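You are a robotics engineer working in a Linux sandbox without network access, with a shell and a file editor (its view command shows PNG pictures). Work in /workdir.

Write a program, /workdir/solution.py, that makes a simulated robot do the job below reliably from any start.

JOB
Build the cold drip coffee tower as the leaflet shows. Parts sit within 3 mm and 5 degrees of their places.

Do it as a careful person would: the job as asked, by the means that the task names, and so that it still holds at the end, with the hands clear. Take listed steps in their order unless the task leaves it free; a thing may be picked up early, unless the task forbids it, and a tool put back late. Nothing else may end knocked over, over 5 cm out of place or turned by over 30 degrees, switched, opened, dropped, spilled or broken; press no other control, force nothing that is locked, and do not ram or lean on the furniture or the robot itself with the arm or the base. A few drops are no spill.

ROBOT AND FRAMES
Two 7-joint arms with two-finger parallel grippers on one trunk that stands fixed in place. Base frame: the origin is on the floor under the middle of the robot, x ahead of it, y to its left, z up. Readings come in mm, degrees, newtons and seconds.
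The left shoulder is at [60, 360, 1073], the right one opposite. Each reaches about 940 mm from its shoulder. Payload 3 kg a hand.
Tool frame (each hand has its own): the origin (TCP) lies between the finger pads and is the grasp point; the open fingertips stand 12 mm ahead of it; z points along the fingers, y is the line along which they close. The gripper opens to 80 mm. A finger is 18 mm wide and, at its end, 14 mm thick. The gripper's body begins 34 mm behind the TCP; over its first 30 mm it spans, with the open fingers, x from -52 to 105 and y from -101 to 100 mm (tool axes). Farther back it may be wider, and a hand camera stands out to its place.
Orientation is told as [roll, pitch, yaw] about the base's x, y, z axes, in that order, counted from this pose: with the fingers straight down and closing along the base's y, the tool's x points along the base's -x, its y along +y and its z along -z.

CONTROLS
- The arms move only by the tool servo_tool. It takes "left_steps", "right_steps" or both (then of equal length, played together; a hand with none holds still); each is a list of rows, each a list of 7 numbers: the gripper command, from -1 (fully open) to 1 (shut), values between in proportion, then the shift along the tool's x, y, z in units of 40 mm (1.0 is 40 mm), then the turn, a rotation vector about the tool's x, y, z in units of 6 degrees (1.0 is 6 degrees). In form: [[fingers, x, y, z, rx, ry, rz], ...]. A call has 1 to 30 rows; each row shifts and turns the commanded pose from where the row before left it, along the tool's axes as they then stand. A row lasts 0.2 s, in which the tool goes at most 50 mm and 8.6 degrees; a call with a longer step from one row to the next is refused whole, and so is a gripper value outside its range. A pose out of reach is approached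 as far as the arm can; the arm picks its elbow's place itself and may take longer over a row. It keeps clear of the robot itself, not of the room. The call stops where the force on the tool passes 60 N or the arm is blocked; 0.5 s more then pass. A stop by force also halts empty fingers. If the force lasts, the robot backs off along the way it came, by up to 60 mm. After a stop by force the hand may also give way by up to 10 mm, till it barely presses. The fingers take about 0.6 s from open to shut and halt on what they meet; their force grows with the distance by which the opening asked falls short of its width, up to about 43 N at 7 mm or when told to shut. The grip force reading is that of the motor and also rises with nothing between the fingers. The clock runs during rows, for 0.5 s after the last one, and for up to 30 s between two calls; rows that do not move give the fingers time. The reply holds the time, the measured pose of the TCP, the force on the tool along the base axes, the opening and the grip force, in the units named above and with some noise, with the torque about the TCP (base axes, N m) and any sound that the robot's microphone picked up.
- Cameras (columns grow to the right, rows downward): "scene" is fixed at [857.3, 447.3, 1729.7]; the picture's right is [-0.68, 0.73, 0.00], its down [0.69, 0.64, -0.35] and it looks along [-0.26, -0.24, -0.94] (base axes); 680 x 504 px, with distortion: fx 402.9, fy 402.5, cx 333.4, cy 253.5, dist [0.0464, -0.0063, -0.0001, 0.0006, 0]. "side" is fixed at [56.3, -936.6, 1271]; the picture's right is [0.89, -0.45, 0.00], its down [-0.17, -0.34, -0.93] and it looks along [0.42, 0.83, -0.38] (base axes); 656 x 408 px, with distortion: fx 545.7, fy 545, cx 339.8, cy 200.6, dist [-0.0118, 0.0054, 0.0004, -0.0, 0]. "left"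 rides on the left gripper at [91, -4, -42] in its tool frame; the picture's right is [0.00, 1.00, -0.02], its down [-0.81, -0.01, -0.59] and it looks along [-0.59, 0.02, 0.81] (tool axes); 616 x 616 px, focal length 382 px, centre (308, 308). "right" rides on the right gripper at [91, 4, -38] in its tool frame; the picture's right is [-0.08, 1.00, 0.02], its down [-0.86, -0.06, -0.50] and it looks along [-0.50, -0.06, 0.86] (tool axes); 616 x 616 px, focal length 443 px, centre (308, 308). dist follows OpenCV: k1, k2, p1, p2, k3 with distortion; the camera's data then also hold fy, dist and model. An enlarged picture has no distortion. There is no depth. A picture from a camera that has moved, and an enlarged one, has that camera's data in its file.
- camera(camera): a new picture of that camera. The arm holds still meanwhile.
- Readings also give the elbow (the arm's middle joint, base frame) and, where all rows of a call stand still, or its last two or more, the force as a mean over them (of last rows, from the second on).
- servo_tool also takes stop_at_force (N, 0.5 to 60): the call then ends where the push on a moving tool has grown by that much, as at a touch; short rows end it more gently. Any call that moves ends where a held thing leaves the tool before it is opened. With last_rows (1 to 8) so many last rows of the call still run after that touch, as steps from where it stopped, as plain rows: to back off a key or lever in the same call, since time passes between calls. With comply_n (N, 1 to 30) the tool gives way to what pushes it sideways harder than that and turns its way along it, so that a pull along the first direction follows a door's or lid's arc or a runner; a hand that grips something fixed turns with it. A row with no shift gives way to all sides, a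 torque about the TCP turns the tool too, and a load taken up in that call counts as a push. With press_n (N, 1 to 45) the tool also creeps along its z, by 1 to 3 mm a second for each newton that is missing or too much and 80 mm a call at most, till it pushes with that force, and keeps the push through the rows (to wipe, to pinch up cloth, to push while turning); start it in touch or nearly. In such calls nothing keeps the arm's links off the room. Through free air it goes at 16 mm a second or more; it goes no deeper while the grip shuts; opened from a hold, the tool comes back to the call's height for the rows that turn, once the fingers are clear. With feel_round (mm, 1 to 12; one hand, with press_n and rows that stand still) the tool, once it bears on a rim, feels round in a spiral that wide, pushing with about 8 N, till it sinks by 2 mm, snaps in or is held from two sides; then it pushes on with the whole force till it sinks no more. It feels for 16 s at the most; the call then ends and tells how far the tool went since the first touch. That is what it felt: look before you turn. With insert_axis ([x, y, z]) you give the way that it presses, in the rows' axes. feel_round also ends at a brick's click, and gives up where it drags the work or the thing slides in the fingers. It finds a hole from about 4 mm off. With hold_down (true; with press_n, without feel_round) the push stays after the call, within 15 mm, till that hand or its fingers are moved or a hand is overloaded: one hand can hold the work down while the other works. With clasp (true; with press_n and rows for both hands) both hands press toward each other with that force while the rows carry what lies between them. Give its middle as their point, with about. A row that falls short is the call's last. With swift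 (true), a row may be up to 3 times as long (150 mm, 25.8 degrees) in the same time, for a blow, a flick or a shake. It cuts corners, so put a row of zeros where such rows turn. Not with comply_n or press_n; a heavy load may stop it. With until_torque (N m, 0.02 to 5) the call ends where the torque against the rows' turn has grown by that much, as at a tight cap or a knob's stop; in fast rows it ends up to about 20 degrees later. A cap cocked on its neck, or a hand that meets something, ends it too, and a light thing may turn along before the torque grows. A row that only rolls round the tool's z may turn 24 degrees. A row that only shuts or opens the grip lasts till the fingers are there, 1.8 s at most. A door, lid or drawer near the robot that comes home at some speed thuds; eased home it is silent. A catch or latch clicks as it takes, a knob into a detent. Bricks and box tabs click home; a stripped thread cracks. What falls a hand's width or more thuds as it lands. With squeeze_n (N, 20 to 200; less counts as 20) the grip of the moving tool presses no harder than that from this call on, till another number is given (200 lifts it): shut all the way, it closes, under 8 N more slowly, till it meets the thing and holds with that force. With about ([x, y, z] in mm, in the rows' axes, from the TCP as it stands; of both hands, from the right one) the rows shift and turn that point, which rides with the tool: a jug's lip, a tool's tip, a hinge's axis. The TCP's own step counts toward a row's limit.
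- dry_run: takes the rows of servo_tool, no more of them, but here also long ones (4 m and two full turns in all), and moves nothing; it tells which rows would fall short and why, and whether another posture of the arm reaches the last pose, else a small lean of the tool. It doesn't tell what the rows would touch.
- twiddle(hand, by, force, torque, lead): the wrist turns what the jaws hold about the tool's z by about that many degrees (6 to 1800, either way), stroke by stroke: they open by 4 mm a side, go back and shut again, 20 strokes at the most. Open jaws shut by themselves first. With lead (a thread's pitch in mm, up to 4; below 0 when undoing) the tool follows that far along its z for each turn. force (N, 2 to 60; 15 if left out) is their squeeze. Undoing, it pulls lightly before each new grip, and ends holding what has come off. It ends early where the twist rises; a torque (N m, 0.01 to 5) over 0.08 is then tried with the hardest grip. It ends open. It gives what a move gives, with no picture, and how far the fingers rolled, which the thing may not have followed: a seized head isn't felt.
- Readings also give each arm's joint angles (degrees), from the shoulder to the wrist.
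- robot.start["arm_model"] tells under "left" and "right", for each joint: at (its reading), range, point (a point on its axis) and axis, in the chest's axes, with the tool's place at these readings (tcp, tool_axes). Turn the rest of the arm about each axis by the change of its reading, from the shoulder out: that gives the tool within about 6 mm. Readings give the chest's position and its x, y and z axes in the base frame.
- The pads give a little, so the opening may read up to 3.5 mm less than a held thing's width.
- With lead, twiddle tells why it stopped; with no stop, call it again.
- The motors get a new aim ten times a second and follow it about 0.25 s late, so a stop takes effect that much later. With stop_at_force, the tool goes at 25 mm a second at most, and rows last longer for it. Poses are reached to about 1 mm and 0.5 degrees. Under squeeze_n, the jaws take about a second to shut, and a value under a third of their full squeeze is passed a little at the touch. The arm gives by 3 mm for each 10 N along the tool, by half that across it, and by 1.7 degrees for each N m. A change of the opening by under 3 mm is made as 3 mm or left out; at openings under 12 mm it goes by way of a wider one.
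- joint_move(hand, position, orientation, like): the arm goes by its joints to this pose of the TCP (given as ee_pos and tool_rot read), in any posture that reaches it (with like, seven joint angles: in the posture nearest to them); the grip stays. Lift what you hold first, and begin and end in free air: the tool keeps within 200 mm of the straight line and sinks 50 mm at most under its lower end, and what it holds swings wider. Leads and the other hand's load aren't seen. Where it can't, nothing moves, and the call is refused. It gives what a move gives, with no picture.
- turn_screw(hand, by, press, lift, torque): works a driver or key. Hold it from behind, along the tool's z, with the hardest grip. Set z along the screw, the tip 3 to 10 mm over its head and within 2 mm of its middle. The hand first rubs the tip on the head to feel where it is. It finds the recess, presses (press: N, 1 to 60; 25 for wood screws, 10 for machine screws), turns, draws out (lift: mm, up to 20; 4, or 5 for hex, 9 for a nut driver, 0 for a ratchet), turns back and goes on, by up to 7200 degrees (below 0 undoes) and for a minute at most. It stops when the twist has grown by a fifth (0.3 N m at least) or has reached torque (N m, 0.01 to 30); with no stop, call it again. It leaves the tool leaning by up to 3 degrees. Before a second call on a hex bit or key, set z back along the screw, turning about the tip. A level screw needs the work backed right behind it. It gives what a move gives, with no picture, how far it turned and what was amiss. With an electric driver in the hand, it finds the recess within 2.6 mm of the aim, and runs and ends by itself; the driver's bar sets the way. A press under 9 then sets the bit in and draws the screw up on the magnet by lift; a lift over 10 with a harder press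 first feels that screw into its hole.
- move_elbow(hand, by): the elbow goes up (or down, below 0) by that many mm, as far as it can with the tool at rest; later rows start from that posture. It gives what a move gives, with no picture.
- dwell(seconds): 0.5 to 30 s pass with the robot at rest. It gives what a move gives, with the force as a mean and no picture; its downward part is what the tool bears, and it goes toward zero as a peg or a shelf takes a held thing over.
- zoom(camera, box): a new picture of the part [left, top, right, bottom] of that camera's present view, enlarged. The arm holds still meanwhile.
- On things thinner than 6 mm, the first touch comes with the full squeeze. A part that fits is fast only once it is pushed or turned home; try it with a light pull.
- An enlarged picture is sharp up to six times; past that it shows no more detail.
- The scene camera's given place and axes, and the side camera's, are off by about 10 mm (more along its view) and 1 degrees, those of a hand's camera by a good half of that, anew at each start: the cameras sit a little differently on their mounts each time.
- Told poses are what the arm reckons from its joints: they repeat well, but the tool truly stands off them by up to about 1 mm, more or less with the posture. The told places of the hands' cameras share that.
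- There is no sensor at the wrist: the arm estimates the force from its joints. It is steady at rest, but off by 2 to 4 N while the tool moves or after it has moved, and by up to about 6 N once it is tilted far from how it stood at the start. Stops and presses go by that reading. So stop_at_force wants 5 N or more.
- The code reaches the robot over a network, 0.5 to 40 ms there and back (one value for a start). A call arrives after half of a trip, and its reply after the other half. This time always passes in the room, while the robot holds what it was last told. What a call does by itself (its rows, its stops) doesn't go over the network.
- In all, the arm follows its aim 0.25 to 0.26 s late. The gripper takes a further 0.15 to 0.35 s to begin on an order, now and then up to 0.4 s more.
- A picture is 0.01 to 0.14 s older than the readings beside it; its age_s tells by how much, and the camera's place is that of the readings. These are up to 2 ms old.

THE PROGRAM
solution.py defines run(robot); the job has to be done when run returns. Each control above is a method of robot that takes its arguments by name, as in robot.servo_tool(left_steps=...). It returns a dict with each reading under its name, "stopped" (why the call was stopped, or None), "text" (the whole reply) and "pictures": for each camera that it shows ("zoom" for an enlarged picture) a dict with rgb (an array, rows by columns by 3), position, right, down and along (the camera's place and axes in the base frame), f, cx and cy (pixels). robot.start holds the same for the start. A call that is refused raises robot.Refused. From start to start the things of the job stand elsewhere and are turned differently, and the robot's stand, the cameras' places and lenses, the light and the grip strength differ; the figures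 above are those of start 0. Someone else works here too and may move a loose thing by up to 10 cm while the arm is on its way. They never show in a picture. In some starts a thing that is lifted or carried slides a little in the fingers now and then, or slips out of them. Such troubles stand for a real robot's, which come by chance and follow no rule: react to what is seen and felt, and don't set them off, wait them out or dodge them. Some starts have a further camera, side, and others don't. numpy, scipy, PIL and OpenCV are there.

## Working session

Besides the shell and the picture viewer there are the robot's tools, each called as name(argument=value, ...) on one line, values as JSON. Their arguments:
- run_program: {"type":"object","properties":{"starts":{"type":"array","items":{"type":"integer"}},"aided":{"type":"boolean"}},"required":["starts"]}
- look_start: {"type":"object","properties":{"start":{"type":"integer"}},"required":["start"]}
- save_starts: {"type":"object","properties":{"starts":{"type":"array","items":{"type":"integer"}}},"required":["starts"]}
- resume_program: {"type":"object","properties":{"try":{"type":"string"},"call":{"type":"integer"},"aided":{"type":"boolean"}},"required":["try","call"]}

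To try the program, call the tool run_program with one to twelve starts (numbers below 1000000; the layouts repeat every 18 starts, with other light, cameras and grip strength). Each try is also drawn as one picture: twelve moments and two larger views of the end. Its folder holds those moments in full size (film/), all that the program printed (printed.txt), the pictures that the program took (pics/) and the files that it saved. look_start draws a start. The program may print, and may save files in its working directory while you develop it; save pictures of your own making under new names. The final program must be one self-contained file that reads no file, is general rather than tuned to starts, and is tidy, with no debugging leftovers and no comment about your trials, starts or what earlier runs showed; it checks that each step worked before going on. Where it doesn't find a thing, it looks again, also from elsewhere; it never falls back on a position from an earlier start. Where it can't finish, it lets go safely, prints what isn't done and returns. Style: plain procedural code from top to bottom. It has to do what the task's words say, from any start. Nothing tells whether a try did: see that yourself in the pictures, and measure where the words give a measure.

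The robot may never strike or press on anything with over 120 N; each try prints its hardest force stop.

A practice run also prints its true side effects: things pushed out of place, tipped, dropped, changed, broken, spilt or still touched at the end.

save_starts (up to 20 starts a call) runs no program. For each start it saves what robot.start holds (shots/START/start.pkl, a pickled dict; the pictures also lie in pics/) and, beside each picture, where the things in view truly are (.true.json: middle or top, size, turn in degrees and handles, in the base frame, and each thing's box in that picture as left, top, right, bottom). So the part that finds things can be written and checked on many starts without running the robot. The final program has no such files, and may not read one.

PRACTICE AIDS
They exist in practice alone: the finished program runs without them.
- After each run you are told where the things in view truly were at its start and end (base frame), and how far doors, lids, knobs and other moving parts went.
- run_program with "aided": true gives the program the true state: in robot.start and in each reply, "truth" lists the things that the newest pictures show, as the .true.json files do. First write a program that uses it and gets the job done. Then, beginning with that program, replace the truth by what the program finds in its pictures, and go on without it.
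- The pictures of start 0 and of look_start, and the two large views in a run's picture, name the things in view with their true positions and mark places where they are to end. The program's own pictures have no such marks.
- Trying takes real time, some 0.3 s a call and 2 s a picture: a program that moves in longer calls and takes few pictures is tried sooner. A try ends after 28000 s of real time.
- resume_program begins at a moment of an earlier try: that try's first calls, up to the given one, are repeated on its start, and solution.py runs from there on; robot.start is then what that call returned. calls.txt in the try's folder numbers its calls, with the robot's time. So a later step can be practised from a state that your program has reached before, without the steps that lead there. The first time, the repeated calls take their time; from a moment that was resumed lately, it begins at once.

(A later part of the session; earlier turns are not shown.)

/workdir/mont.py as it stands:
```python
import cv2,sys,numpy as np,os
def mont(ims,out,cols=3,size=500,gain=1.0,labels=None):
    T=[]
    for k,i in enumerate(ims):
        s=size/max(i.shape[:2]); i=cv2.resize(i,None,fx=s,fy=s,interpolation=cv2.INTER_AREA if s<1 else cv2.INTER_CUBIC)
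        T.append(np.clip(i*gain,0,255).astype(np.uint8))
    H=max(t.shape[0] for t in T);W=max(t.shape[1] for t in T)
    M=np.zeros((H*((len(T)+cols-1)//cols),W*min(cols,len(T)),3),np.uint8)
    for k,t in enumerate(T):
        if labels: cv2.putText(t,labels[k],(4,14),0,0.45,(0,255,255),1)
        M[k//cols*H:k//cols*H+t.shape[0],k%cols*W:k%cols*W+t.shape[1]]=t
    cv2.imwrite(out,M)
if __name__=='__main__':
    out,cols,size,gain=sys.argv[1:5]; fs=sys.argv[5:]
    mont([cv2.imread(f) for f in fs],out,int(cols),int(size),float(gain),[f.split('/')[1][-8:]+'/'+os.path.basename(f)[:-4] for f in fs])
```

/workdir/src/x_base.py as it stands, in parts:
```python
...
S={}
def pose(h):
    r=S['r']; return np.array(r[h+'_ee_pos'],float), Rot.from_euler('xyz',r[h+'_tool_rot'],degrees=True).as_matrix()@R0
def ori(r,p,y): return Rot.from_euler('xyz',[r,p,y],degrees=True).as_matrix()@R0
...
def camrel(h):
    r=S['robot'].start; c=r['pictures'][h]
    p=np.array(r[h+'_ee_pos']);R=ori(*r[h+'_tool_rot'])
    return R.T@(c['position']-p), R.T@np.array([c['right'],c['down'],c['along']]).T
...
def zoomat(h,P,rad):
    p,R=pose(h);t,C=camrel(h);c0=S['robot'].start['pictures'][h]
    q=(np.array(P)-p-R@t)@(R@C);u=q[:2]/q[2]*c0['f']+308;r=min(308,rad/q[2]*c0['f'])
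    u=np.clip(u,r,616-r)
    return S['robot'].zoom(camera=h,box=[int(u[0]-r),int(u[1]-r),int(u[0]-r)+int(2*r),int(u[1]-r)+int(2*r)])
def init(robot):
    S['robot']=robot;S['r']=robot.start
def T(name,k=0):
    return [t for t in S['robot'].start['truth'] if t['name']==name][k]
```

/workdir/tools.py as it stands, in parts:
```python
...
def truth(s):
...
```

View /workdir/v/a.jpg

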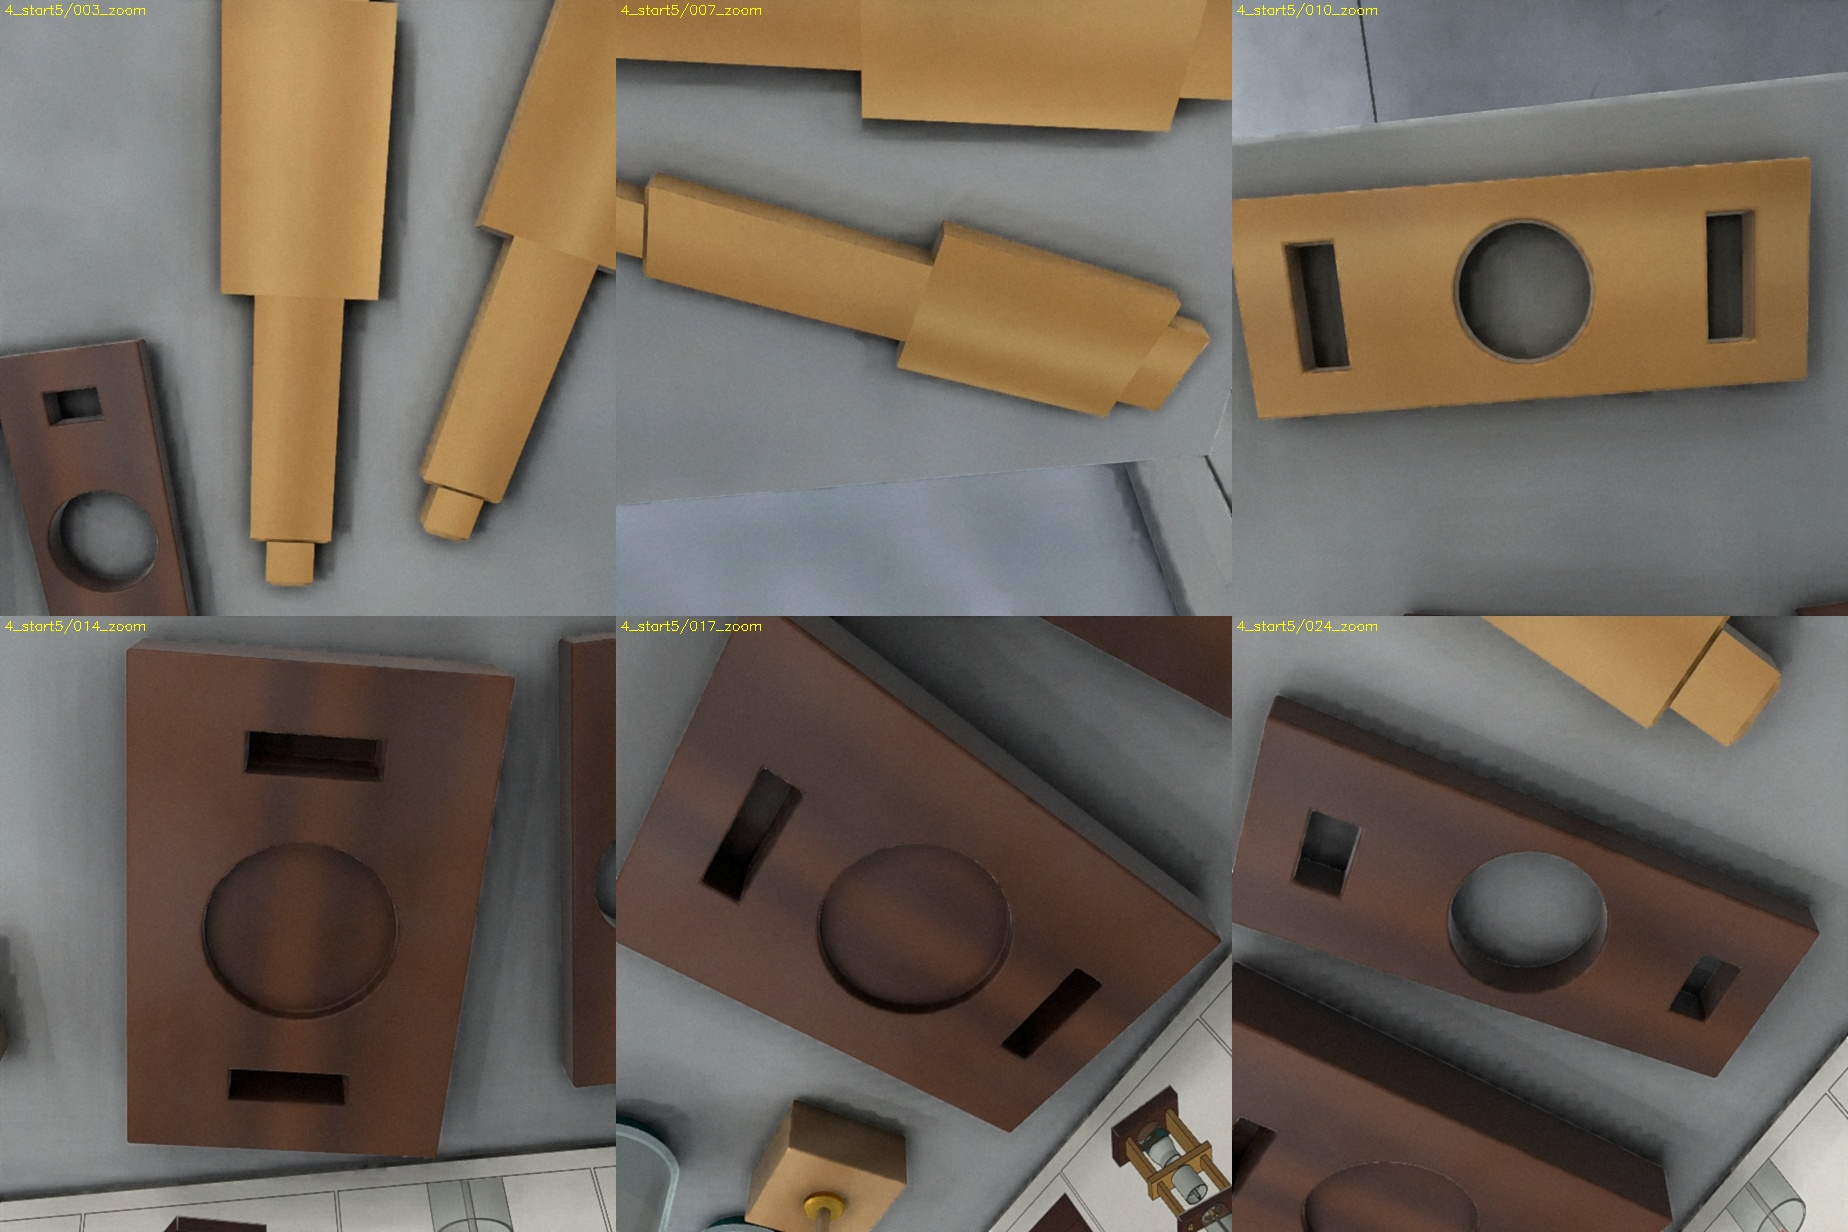

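View /workdir/v/b.jpg

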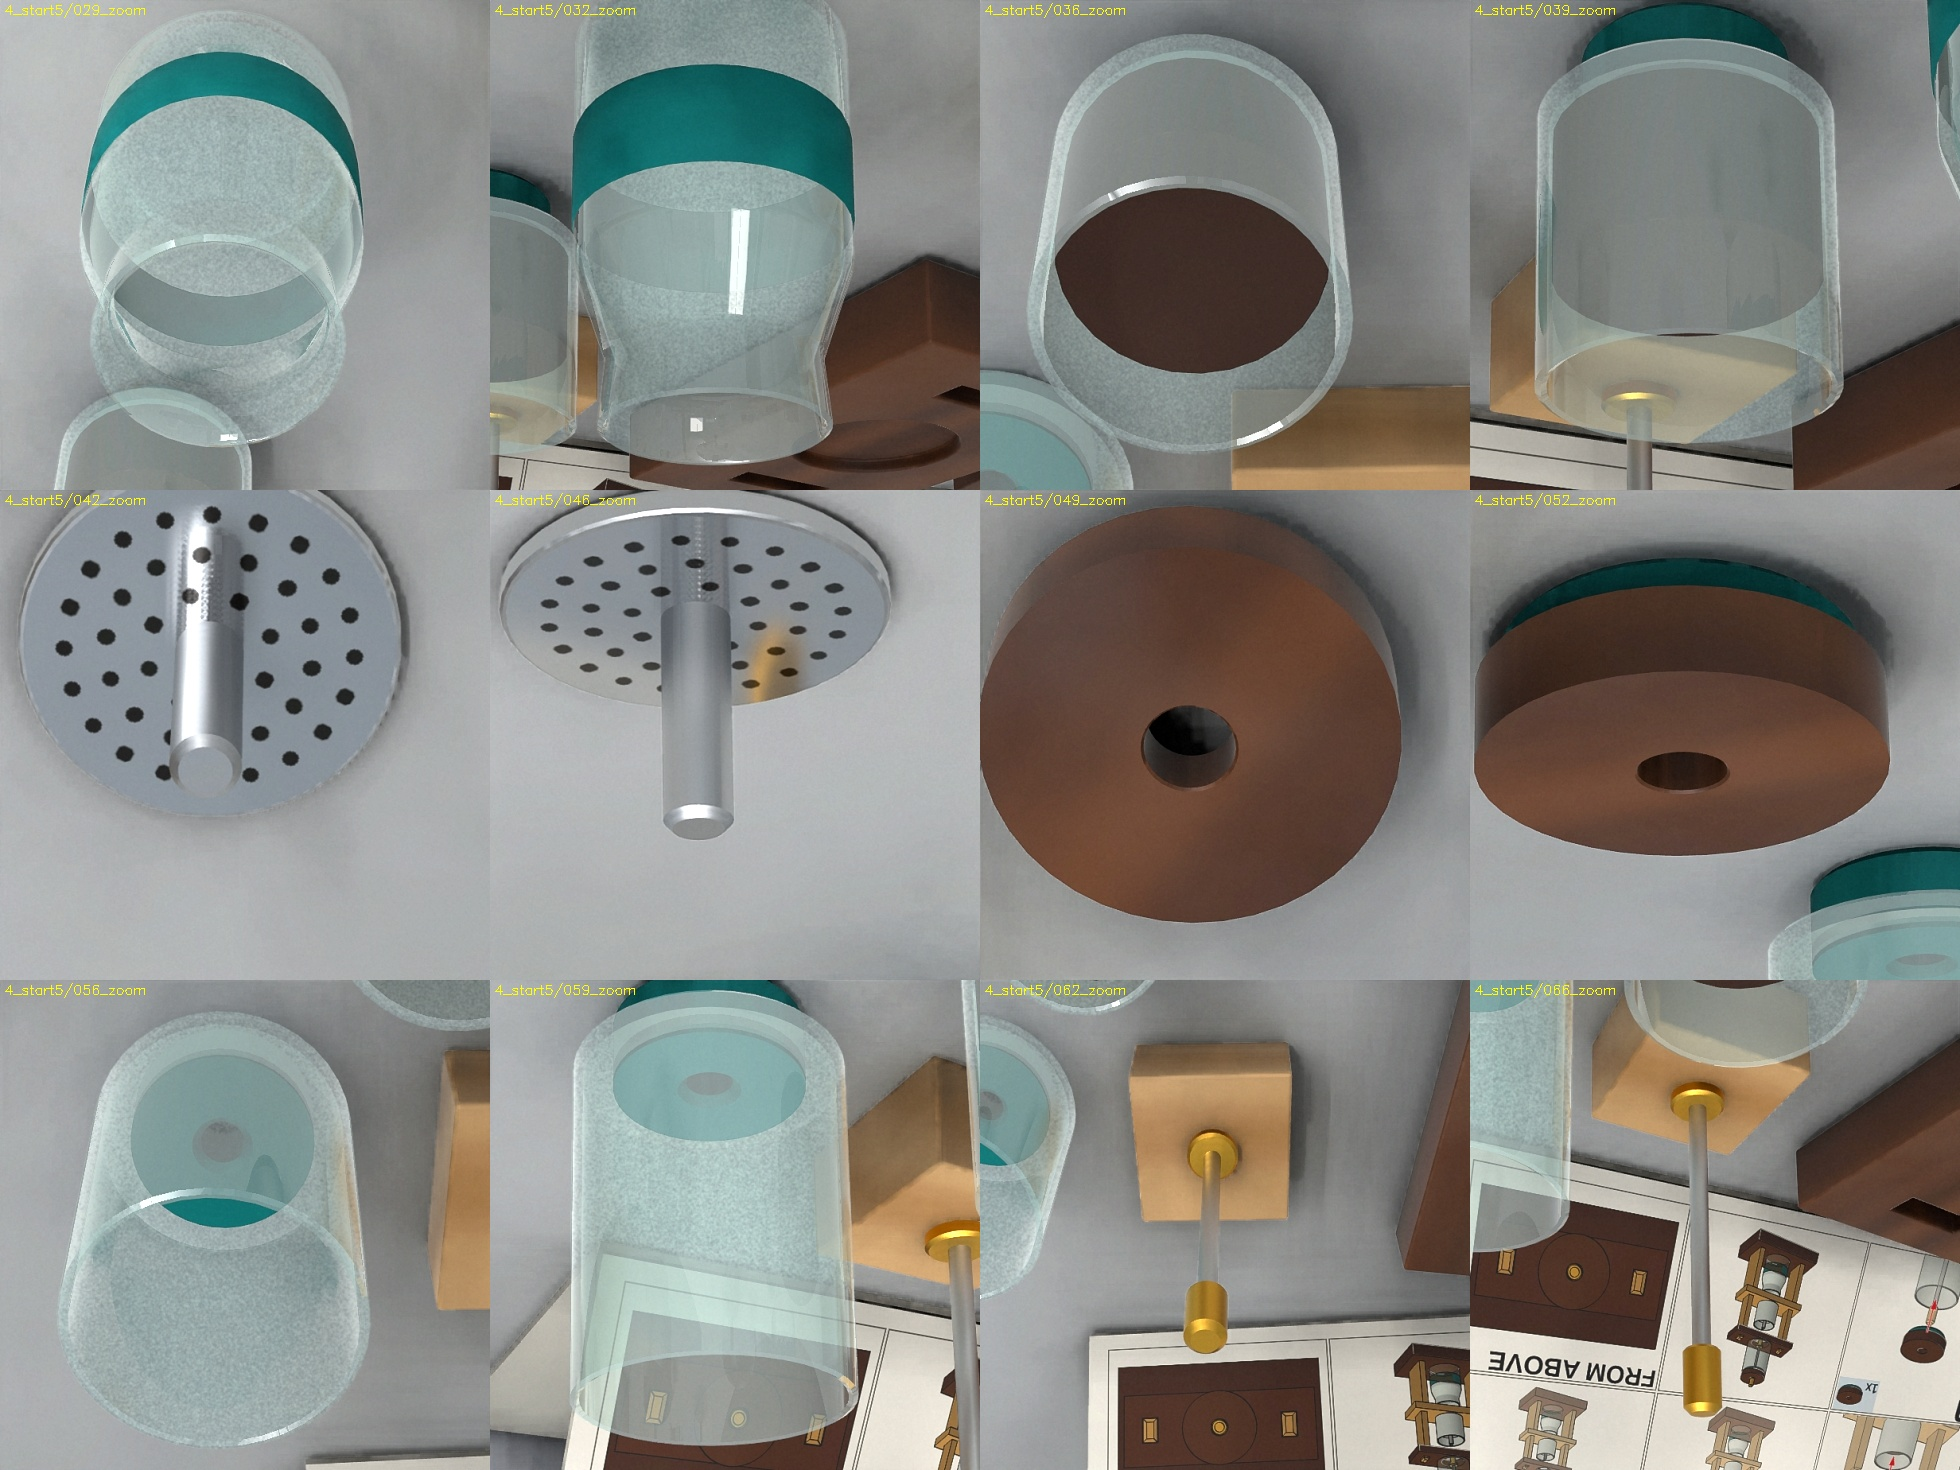

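save_starts(starts=[18,19,20,21,22,23,24,25,26,27,28,29,30,31,32,33,34,35])

```text
shots/18: start.pkl, pics/000_scene.true.json, pics/000_right.true.json, pics/000_left.true.json, pics/000_side.true.json
shots/19: start.pkl, pics/000_scene.true.json, pics/000_right.true.json, pics/000_left.true.json, pics/000_side.true.json
shots/20: start.pkl, pics/000_scene.true.json, pics/000_right.true.json, pics/000_left.true.json, pics/000_side.true.json
shots/21: start.pkl, pics/000_scene.true.json, pics/000_right.true.json, pics/000_left.true.json, pics/000_side.true.json
shots/22: start.pkl, pics/000_scene.true.json, pics/000_right.true.json, pics/000_left.true.json, pics/000_side.true.json
shots/23: start.pkl, pics/000_scene.true.json, pics/000_right.true.json, pics/000_left.true.json, pics/000_side.true.json
shots/24: start.pkl, pics/000_scene.true.json, pics/000_right.true.json, pics/000_left.true.json, pics/000_side.true.json
shots/25: start.pkl, pics/000_scene.true.json, pics/000_right.true.json, pics/000_left.true.json, pics/000_side.true.json
shots/26: start.pkl, pics/000_scene.true.json, pics/000_right.true.json, pics/000_left.true.json, pics/000_side.true.json
shots/27: start.pkl, pics/000_scene.true.json, pics/000_right.true.json, pics/000_left.true.json, pics/000_side.true.json
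shots/28: start.pkl, pics/000_scene.true.json, pics/000_right.true.json, pics/000_left.true.json, pics/000_side.true.json
shots/29: start.pkl, pics/000_scene.true.json, pics/000_right.true.json, pics/000_left.true.json, pics/000_side.true.json
shots/30: start.pkl, pics/000_scene.true.json, pics/000_right.true.json, pics/000_left.true.json, pics/000_side.true.json
shots/31: start.pkl, pics/000_scene.true.json, pics/000_right.true.json, pics/000_left.true.json, pics/000_side.true.json
shots/32: start.pkl, pics/000_scene.true.json, pics/000_right.true.json, pics/000_left.true.json, pics/000_side.true.json
shots/33: start.pkl, pics/000_scene.true.json, pics/000_right.true.json, pics/000_left.true.json, pics/000_side.true.json
shots/34: start.pkl, pics/000_scene.true.json, pics/000_right.true.json, pics/000_left.true.json, pics/000_side.true.json
shots/35: start.pkl, pics/000_scene.true.json, pics/000_right.true.json, pics/000_left.true.json, pics/000_side.true.json
```

```bash
cd /workdir; python3 -c "
from tools import *
D={}
for s in range(18):
    for t in truth(s):
        if 'size' in t: D.setdefault(t['name'],{})[s]=np.array(t['size'])
sx=np.array([(D['tower base'][s][0]+D['tower base'][s][1]+D['pale shelf'][s][0])/440 for s in range(18)])
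sz=np.array([(D['drip valve'][s][2]+D['water tank'][s][2]+D['grounds glass'][s][2])/(128+88+62) for s in range(18)])
print(sx.round(3),sz.round(3))
for n,d in D.items():
    a=np.array([d[s]/[sx[s],sx[s],sz[s]] for s in d]); print(n,a.mean(0).round(2),a.std(0).round(2))
for s in (18,19,21):
    print(s,[(t['name'][-8:],t['centre'],t.get('size',[0])[0]) for t in truth(s) if t['name'] in('tower base','pale shelf','water tank')])
R0=np.diag([-1.,1,-1])
for s in range(0,36,2):
    r=pickle.load(open(f'shots/{s}/start.pkl','rb'));o=[]
    for h in('left','right'):
        c=r['pictures'][h];R=Rot.from_euler('xyz',r[h+'_tool_rot'],degrees=True).as_matrix()@R0
        o+=[(R.T@(c['position']-r[h+'_ee_pos'])).round(0),(R.T@c['along']).round(2),c['f']]
    print(s,*o,[t['name'] for t in truth(s) if t['name'].split()[0] not in 'tower pale dark glass grounds shower water drip tank knock valve door leaflet'])
ims=[cv2.imread(f'shots/{s}/pics/000_scene.png') for s in range(6,18)]
mont(ims,'v/a.jpg',4,490,1.3,[str(s) for s in range(6,18)])
"
```

```text
[0.92  0.9   1.118 1.064 1.107 1.105 1.014 1.039 1.064 0.855 0.895 0.9
 0.882 1.089 0.943 1.    0.993 1.007] [0.935 0.906 0.986 1.115 1.101 1.158 1.043 1.072 1.    0.957 0.986 0.917
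 0.874 1.094 0.888 1.036 1.133 1.158]
tower base [170.01 110.04  28.06] [0.25 0.25 0.3 ]
tower upright [ 11.97  60.02 231.  ] [0.26 0.28 0.57]
pale shelf [159.95  60.02  14.  ] [0.17 0.28 0.29]
dark shelf [159.95  60.02  14.  ] [0.17 0.28 0.29]
glass carafe [60.02 60.02 86.5 ] [0.28 0.28 0.33]
grounds glass [54.05 54.05 61.98] [0.32 0.32 0.22]
shower screen [44.98 44.98 28.06] [0.35 0.35 0.3 ]
water tank [61.99 61.99 88.02] [0.33 0.33 0.21]
drip valve [ 17.99  17.99 128.  ] [0.23 0.23 0.28]
tank lid [61.99 60.36 19.06] [0.33 0.29 0.25]
knock rod [139.32  26.16  25.72] [9.18 1.72 1.89]
knock box [118.93 118.93  87.88] [7.15 7.15 4.46]
valve holder [55.02 55.02 28.06] [0.35 0.35 0.31]
leaflet [456.3  205.33 286.55] [0. 0. 0.]
tumbler [74.23 72.44 96.39] [0. 0. 0.]
washing-up liquid [ 79.52  50.89 243.11] [0. 0. 0.]
spray bottle [115.    60.   270.28] [0. 0. 0.]
18 [('wer base', [718.0, 95.0, 704.0], 157.0), ('le shelf', [896.0, 431.0, 697.0], 147.0), ('ter tank', [576.0, -165.0, 732.0], 57.0)]
19 [('wer base', [753.0, 113.0, 652.0], 153.0), ('le shelf', [595.0, 192.0, 646.0], 144.0), ('ter tank', [622.0, -146.0, 679.0], 56.0)]
21 [('wer base', [799.0, -36.0, 769.0], 181.0), ('le shelf', [771.0, 227.0, 761.0], 170.0), ('ter tank', [684.0, -198.0, 802.0], 66.0)]
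0 [ 91.  -4. -42.] [-0.59  0.02  0.81] 381.5 [ 91.   3. -39.] [-0.5  -0.06  0.86] 442.7 []
2 [ 85.  -5. -45.] [-0.52  0.02  0.85] 386.2 [ 86.  -4. -42.] [-0.56  0.06  0.83] 413.8 ['tumbler']
4 [ 90.  -1. -46.] [-0.6  -0.02  0.8 ] 453.3 [ 86.  -3. -45.] [-0.52 -0.    0.86] 418.0 []
6 [ 92.  -4. -46.] [-0.57  0.05  0.82] 433.4 [ 88.   1. -46.] [-0.57 -0.04  0.82] 444.9 []
8 [ 87.   1. -42.] [-0.57  0.01  0.82] 428.3 [ 91.   3. -48.] [-0.61 -0.06  0.79] 433.6 []
10 [ 90.   2. -46.] [-0.55 -0.07  0.83] 420.1 [ 89.   4. -42.] [-0.5   0.02  0.86] 420.1 []
12 [ 90.  -3. -41.] [-0.5   0.02  0.86] 427.6 [ 88.   2. -48.] [-0.57 -0.06  0.82] 383.1 []
14 [ 94.  -0. -47.] [-0.54  0.05  0.84] 400.4 [ 93.  -6. -46.] [-0.56  0.05  0.83] 408.3 ['washing-up liquid']
16 [ 93.  -5. -45.] [-0.54  0.02  0.84] 380.6 [ 88.  -1. -48.] [-0.52  0.    0.85] 456.3 []
18 [ 85.   4. -46.] [-0.53  0.06  0.84] 463.0 [ 85.   5. -42.] [-0.59  0.06  0.81] 477.2 []
20 [ 83.  -2. -42.] [-0.53 -0.07  0.85] 383.0 [ 93.   4. -48.] [-0.5  -0.05  0.86] 412.7 []
22 [ 88.  -0. -44.] [-0.55  0.05  0.83] 406.9 [ 87.   0. -43.] [-0.57 -0.06  0.82] 416.5 []
24 [ 84.   6. -46.] [-0.57 -0.01  0.82] 475.8 [ 90.  -2. -48.] [-0.6  -0.07  0.8 ] 471.3 []
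26 [ 87.  -6. -47.] [-0.54 -0.06  0.84] 433.7 [ 92.  -7. -46.] [-0.6   0.03  0.8 ] 481.4 []
28 [ 91.  -6. -47.] [-0.59 -0.03  0.81] 381.7 [ 87.   6. -44.] [-0.62  0.04  0.78] 475.1 []
30 [ 94.   1. -47.] [-0.57 -0.06  0.82] 463.8 [ 93.  -6. -46.] [-0.61  0.01  0.79] 461.2 []
32 [ 85.   1. -44.] [-0.54 -0.01  0.84] 405.4 [ 90.  -2. -42.] [-0.49 -0.03  0.87] 472.8 ['washing-up liquid']
34 [ 87.  -1. -42.] [-0.52 -0.04  0.85] 479.8 [ 88.  -3. -46.] [-0.52  0.    0.85] 435.6 []
```

View /workdir/v/a.jpg

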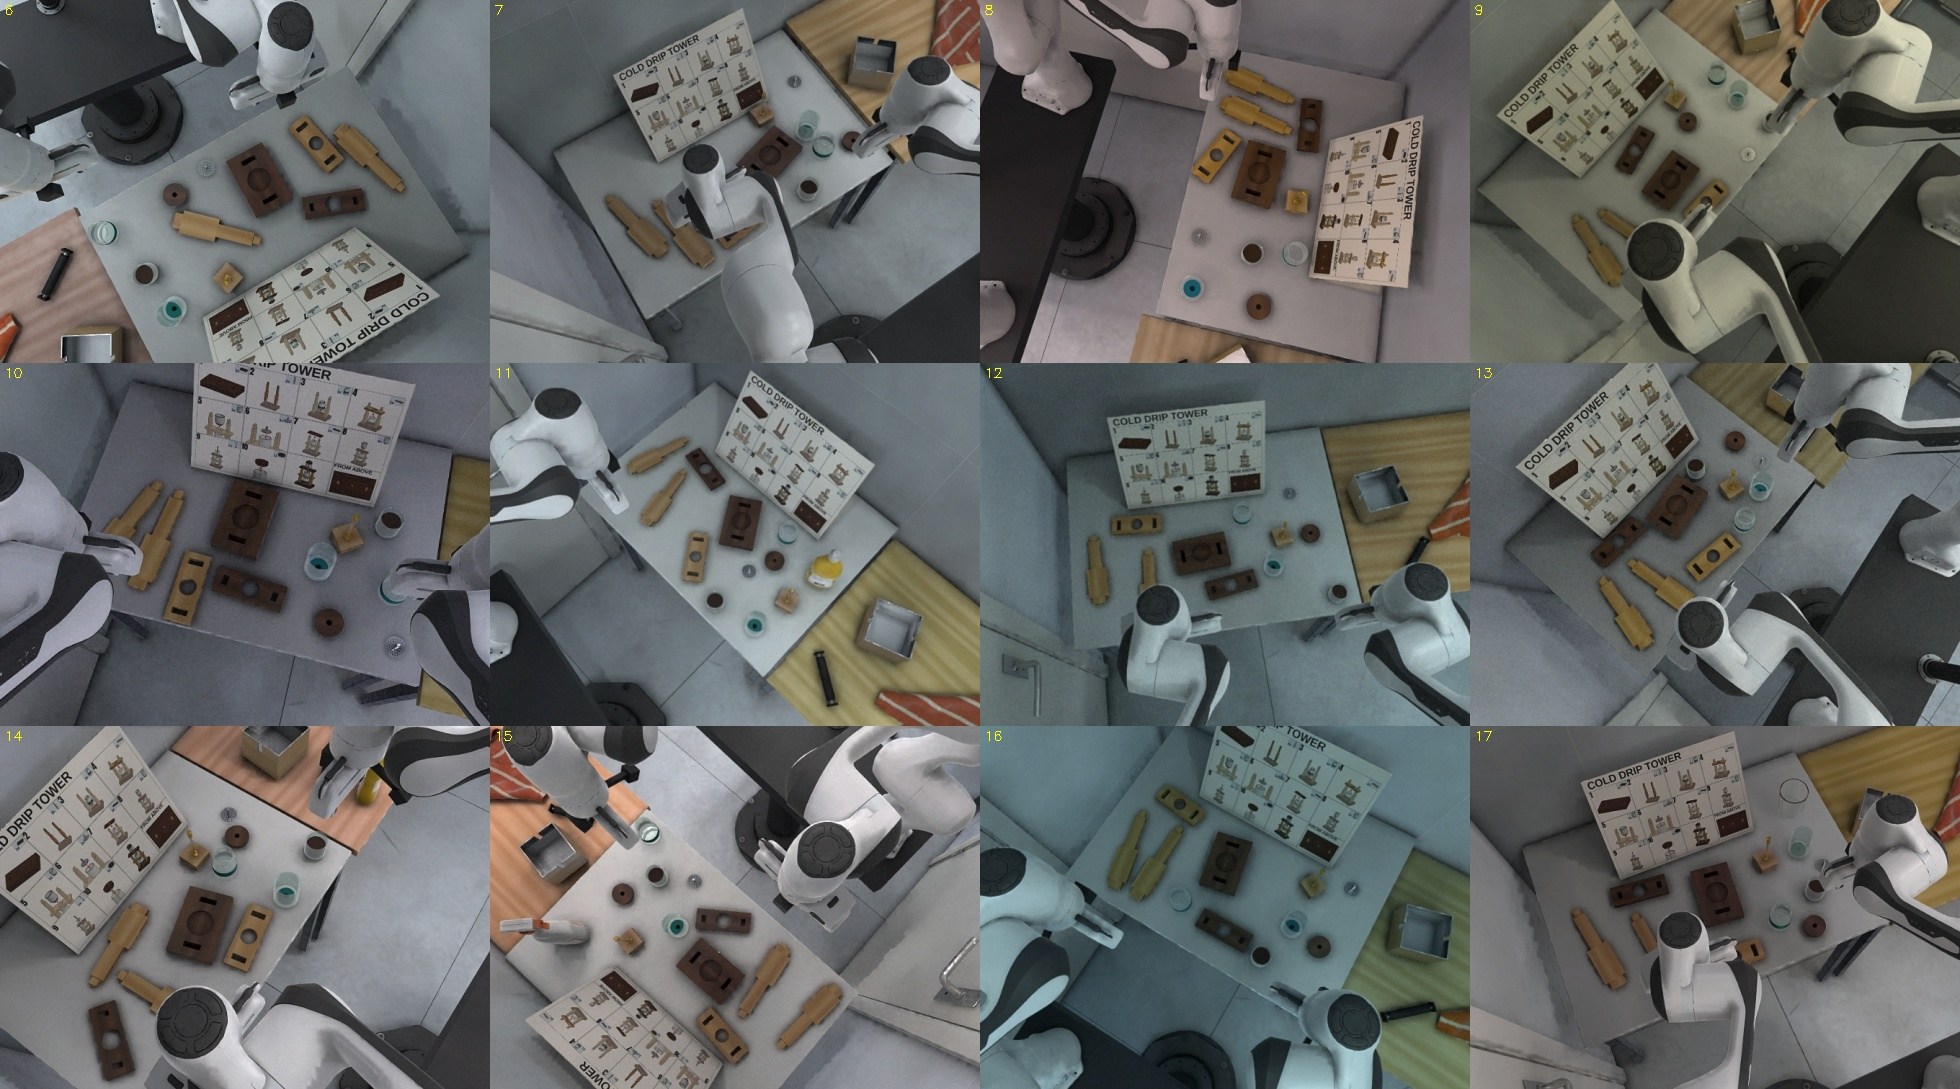

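```bash
cd /workdir
cat > src/x_kin.py <<'EOF'
def fk(h,q):
    m=S['robot'].start['arm_model'][h]
    q=np.atleast_2d(q);n=len(q)
    R=np.tile(np.eye(3),(n,1,1));t=np.tile(np.array(S['robot'].start['chest position'],float),(n,1))
    P=np.empty((n,7,3));A=np.empty((n,7,3))
    for j in range(7):
        a=np.array(m['axis'][j]);a/=np.linalg.norm(a);p=np.array(m['point'][j])
        P[:,j]=R@p+t;A[:,j]=R@a
        R=R@Rot.from_rotvec(np.radians(q[:,j]-m['at'][j])[:,None]*a).as_matrix()
        t=P[:,j]-R@p
    return R@np.array(m['tcp'])+t,R@np.array(m['tool_axes']).T,P,A
def ik(h,p,R,q):
    q=np.array(q,float)[None];q0=q.copy()
    lim=np.array(S['robot'].start['arm_model'][h]['range'])
    for i in range(80):
        tp,tR,P,A=fk(h,q)
        e=np.r_[(p-tp[0])/200,Rot.from_matrix(R@tR[0].T).as_rotvec()]
        J=np.vstack([np.cross(A[0],tp-P[0]).T/200,A[0].T])
        Ji=J.T@np.linalg.inv(J@J.T+1e-3*np.eye(6))
        d=np.degrees(Ji@e)+(np.eye(7)-Ji@J)@(q0-q)[0]*(.2 if i<70 else 0)
        q=np.clip(q+d*min(1,12/(abs(d).max()+1e-9)),lim[:,0]+6,lim[:,1]-6)
    return q[0],np.linalg.norm(e)
def jgo(h,p,R):
    q,e=ik(h,np.array(p,float),R,[15,5,0,125,0,50,15])
    if e>.01: print('unreachable',h,p);return False
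    rpy=Rot.from_matrix(R@R0.T).as_euler('xyz',degrees=True)
    t0=S['r']['clock']
    try: S['r']=S['robot'].joint_move(hand=h,position=[float(x) for x in p],orientation=rpy.tolist(),like=q.tolist())
    except S['robot'].Refused as ex: print('REFUSED',ex);return False
    a=pose(h)[0]-p;t1=S['r']['clock']
    S['r']=S['robot'].dwell(seconds=0.6)
    print(h[0],np.round(p),'dq',np.round(S['r'][h+'_joint angles']-q),'t',round(t1-t0,1),np.round(a,1),np.round(pose(h)[0]-p,1))
    return True
EOF
cat src/x_base.py src/x_kin.py > solution.py; cat >> solution.py <<'EOF'
def run(robot):
    init(robot)
    log=[]
    def shot(h,tag,P=None,rad=None):
        c=robot.camera(camera=h)['pictures'][h] if P is None else zoomat(h,P,rad)['pictures']['zoom']
        log.append(dict(h=h,tag=tag,r={k:v for k,v in S['r'].items() if k not in('pictures','truth')},pic=c))
    z=(pose('left')[0][2]+pose('right')[0][2])/2+100
    B=np.array(T('tower base')['centre'])
    jgo('right',[480,-280,z],ori(0,5,0));shot('right','over')
    jgo('left',[500,150,z],ori(0,5,0));shot('left','over')
    jgo('left',[480,380,z],ori(0,5,15));shot('left','over')
    jgo('right',[500,-40,z],ori(0,5,0));shot('right','over')
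    jgo('right',[380,-380,z],ori(0,0,0))
    for h,sg in(('left',1),('right',-1)):
        hd=np.degrees(np.arctan2(B[1]-sg*360,B[0]-60))
        for roll,pitch,yaw,d in [(0,0,0,330),(0,-18,0,420),(0,-2,55,350),(0,-2,-55,350),(25,8,-55,350),(-25,8,55,350)]:
            R=ori(roll,pitch,hd+yaw);t,C=camrel(h)
            v=R@C@np.array([0,-.2,1]);v/=np.linalg.norm(v)
            if jgo(h,B-v*d-R@t,R):
                shot(h,'cal');shot(h,'calzoom',B,125)
        jgo(h,[480,sg*300,z],ori(0,5,0))
        for g in (1,0,-1):
            S['r']=robot.servo_tool(**{h+'_steps':[[g,0,0,0,0,0,0]]*3})
            if g>=0: shot(h,'fingers')
        jgo(h,[380,sg*360,z],ori(0,0,0))
    log.append(dict(h='scene',tag='scene',pic=robot.camera(camera='scene')['pictures']['scene']))
    pickle.dump(log,open('log.pkl','wb'))
EOF
```

```text
(no output)
```

run_program(starts=[5], aided=true)

```text
start 5: the program ran to its end; ended at 72 s after 69 calls; force stops 0; side effects: none; picture: runs/006_start5/film.png
truly, at the start (base frame, mm): tower base middle [804.0, 32.0, 770.0], turned 172.0 degrees; tower upright middle [696.0, 262.0, 761.0], turned -6.0 degrees; tower upright middle [684.0, 370.0, 761.0], turned -21.0 degrees; pale shelf middle [595.0, 37.0, 762.0], turned -90.0 degrees; dark shelf middle [799.0, 165.0, 762.0], turned -177.0 degrees; glass carafe middle [635.0, -130.0, 804.0], turned -136.0 degrees; grounds glass middle [736.0, -156.0, 790.0], turned -89.0 degrees; shower screen middle [594.0, -268.0, 770.0], turned 104.0 degrees; water tank middle [817.0, -210.0, 805.0], turned 63.0 degrees; drip valve middle [832.0, -122.0, 833.0], turned -146.0 degrees; tank lid middle [747.0, -305.0, 765.0], turned 142.0 degrees; valve holder middle [832.0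, -122.0, 770.0], turned -91.0 degrees; door lever middle [349.0, 619.0, 1097.0], turned to -0.0 degrees (shut 0.0, open 40.0); knock rod middle [685.0, -546.0, 809.0], turned -122.0 degrees
truly, at the end (base frame, mm): tower base middle [804.0, 32.0, 770.0], turned 172.0 degrees; tower upright middle [696.0, 262.0, 761.0], turned -6.0 degrees; tower upright middle [684.0, 370.0, 761.0], turned -21.0 degrees; pale shelf middle [595.0, 37.0, 762.0], turned -90.0 degrees; dark shelf middle [799.0, 165.0, 762.0], turned -177.0 degrees; glass carafe middle [635.0, -130.0, 804.0], turned -136.0 degrees; grounds glass middle [736.0, -156.0, 790.0], turned -89.0 degrees; shower screen middle [594.0, -268.0, 770.0], turned 104.0 degrees; water tank middle [817.0, -210.0, 805.0], turned 63.0 degrees; drip valve middle [832.0, -122.0, 833.0], turned -146.0 degrees; tank lid middle [747.0, -305.0, 765.0], turned 142.0 degrees; door lever middle [349.0, 619.0, 1097.0], turned to -0.0 degrees (shut 0.0, open 40.0); door middle [37.0, 609.0, 1074.0], turned to 0.0 degrees (shut 0.0, open 100.0)
truly, parts that move: door lever turns from 0 (shut) to 40 (open) degrees: -0 at the start, -0 to -0 on the way, -0 at the end; door turns from 0 (shut) to 100 (open) degrees: 0 at the start, 0 to 0 on the way, 0 at the end
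r [ 480. -280. 1122.] dq [-1.  0.  1. -0.  0.  0. -0.] t 1.4 [0.7 0.1 0.2] [ 0.6 -0.1  0.3]
l [ 500.  150. 1122.] dq [-2. -0.  2. -0.  0. -0.  0.] t 1.4 [ 0.4 -0.7 -0.2] [ 0.  -0.1 -0.1]
l [ 480.  380. 1122.] dq [-1.  0.  1. -0.  0.  0. -0.] t 1.3 [-0.3  0.9 -0.1] [-0.1  0.4 -0.4]
r [ 500.  -40. 1122.] dq [-3. -0.  3.  0.  0. -0.  0.] t 2.1 [-0.3 -1.1 -0.3] [-0.3 -1.1 -0.3]
r [ 380. -380. 1122.] dq [-1.  0.  1.  0.  0. -0. -0.] t 2.8 [ 0.   0.2 -0.4] [ 0.   0.2 -0.4]
unreachable left [ 781.54468097   36.85659374 1033.2074307 ]
l [ 657.   91. 1084.] dq [-1.  0.  1. -0. -0.  0.  0.] t 1.8 [ 0.1 -0.   0.3] [ 0.1 -0.1  0.1]
unreachable left [ 773.03075064    7.65693593 1050.83252895]
l [ 792.   69. 1051.] dq [-1. -1.  2.  1. -1. -0.  1.] t 3.1 [-0.3 -0.3 -0. ] [-0.3 -0.3  0.2]
l [ 684.    2. 1025.] dq [ 0. -0. -0.  0.  0. -0. -0.] t 2.5 [-0.4 -0.4 -0.1] [-0.4 -0.3 -0.3]
l [ 750.  134. 1029.] dq [ 2. -0. -2.  0.  1.  0. -1.] t 2.2 [ 0.  -0.4  0.3] [ 0.  -0.1  0.2]
l [ 480.  300. 1122.] dq [-1.  0.  1. -0.  0.  0. -0.] t 2.1 [ 0.  -0.5 -0.1] [-0.2 -0.5  0.1]
l [ 380.  360. 1122.] dq [-1.  0.  0. -0.  0.  0. -0.] t 1.4 [-0.2  0.  -0.1] [-0.1 -0.1 -0.1]
r [ 743.    8. 1020.] dq [ 0.  0.  0. -0. -0.  0. -0.] t 4.3 [-0.1  0.1 -0.1] [-0.1  0.1  0.1]
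r [ 620.  -54. 1051.] dq [ 2. -0. -2. -0.  1.  0. -1.] t 2.7 [ 0.3 -0.8  0.3] [ 0.3 -0.6  0.2]
r [ 786.  -50. 1035.] dq [-1.  0.  3. -1. -2.  0.  1.] t 3.1 [0.2 0.  0.2] [ 0.2 -0.1  0.1]
unreachable right [ 733.19071917   76.71988099 1034.97451062]
r [ 720.  -45. 1024.] dq [ 1. -0. -1. -0.  1.  0. -0.] t 3.0 [ 0.2 -0.5  0.1] [ 0.3 -0.3  0.4]
r [ 680.    7. 1018.] dq [-1. -0.  1.  0. -0.  0.  0.] t 2.3 [-0.3 -0.4 -0.4] [-0.1 -0.5  0.1]
r [ 480. -300. 1122.] dq [ 2.  0. -1. -0. -0.  0.  0.] t 2.9 [0.5 0.5 0.2] [0.5 0.4 0.2]
r [ 380. -360. 1122.] dq [ 0.  0. -0. -0. -0. -0.  0.] t 1.4 [ 0.   0.5 -0.6] [ 0.2  0.6 -0.4]
```

```bash
df -h /workdir | tail -1; du -sh /workdir/runs/*
```

```text
/dev/vda        252G  1.7G   80G   3% /
8.7M	/workdir/runs/002_start0
7.6M	/workdir/runs/003_start0
63M	/workdir/runs/004_start5
47M	/workdir/runs/006_start5
```

```bash
cd /workdir; cat > ba_test.py <<'EOF'
from tools import *
from scipy.optimize import least_squares
import itertools
R0=np.diag([-1.,1,-1])
log=pickle.load(open('runs/006_start5/log.pkl','rb'))
V=[l for l in log if l['tag'] in('over','cal')]
sift=cv2.SIFT_create(contrastThreshold=0.03)
for v in V:
    g=cv2.cvtColor(v['pic']['rgb'],cv2.COLOR_RGB2GRAY);g=np.clip(g*(130/np.median(g)),0,255).astype(np.uint8)
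    k,d=sift.detectAndCompute(g,None);c=v['pic']
    v['x']=np.c_[(np.array([p.pt for p in k])+.25-[c['cx'],c['cy']])/c['f'],np.ones(len(k))];v['d']=d
    v['C']=np.array([c['right'],c['down'],c['along']]).T
def cam(v,x):
    o=0 if v['h']=='left' else 6
    return v['pic']['position']+v['C']@x[o:o+3],v['C']@Rot.from_rotvec(np.radians(x[o+3:o+6])).as_matrix()
def tri(a,b,xa,xb,x):
    pa,Ca=cam(a,x);pb,Cb=cam(b,x);da=xa@Ca.T;db=xb@Cb.T;n=np.cross(da,db);nn=(n*n).sum(1)
    ta=(np.cross(pb-pa,db)*n).sum(1)/nn;tb=(np.cross(pb-pa,da)*n).sum(1)/nn
    return n@(pb-pa)/np.sqrt(nn),pa+da*ta[:,None],np.minimum(ta,tb)
M=[]
for a,b in itertools.combinations(V,2):
    m=[p for p,q in cv2.BFMatcher().knnMatch(a['d'],b['d'],k=2) if p.distance<.7*q.distance]
    if not m: continue
    xa=a['x'][[p.queryIdx for p in m]];xb=b['x'][[p.trainIdx for p in m]]
    e,P,t=tri(a,b,xa,xb,np.zeros(12));ok=(abs(e)<20)&(t>180)&(t<1000)
    if ok.sum()>4:M.append((a,b,xa[ok],xb[ok]))
print([len(m[2]) for m in M])
x=np.zeros(12)
for sc in (3,1,.4):
    r=least_squares(lambda x:np.concatenate([tri(*m,x)[0] for m in M]),x,loss='cauchy',f_scale=sc);x=r.x
    print(x.round(2),np.median(abs(r.fun)))
print(np.sqrt(np.diag(np.linalg.inv(r.jac.T@r.jac))).round(2)*.3)
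print([round(float(np.median(tri(*m,x)[0])),1) for m in M])
np.save('he5.npy',x)
mont([v['pic']['rgb'][...,::-1] for v in log if v['tag'] in('over','fingers')],'v/a.jpg',4,450,1.5)
EOF
python3 ba_test.py
```

```text
[33, 14, 17, 8, 16, 13, 20, 55, 105, 57, 58, 84, 50, 59, 42, 49, 62, 98, 33, 77, 68, 49, 92, 32, 76, 44, 87, 157, 207, 95, 115, 37, 114, 83, 145, 139, 61, 40, 43, 63, 54, 209, 86, 93, 56, 133, 55, 141, 127, 61, 149, 89, 118, 90, 105, 117, 48, 114, 101, 62, 114, 86]
[ 4.48  3.73  5.09  0.21 -0.16  0.21  5.04 -1.86  8.   -0.73  0.13  0.46] 0.2986198480251033
[ 4.44  3.85  4.92  0.22 -0.15  0.21  5.18 -1.83  7.82 -0.73  0.11  0.47] 0.29910757268682614
[ 4.37  3.89  4.87  0.22 -0.15  0.21  5.21 -1.8   7.73 -0.73  0.11  0.47] 0.2987263995764378
[0.072 0.063 0.096 0.006 0.009 0.006 0.069 0.057 0.096 0.006 0.009 0.006]
[0.2, 0.1, 0.0, 0.1, 0.1, 0.4, 0.4, 0.0, -0.0, 0.1, 0.1, 0.1, 0.3, 0.1, 0.3, 0.2, 0.1, -0.1, -0.3, -0.3, -0.1, 0.0, 0.1, -0.2, -0.0, -0.3, 0.1, -0.1, 0.1, 0.3, 0.0, 0.2, 0.1, 0.1, 0.1, -0.0, -0.2, -0.1, -0.3, -0.3, -0.1, 0.0, 0.0, -0.2, 0.3, 0.0, -0.0, 0.1, -0.0, 0.1, -0.1, 0.1, 0.1, -0.2, 0.2, -0.1, -0.1, 0.2, -0.2, -0.1, 0.2, 0.1]
```

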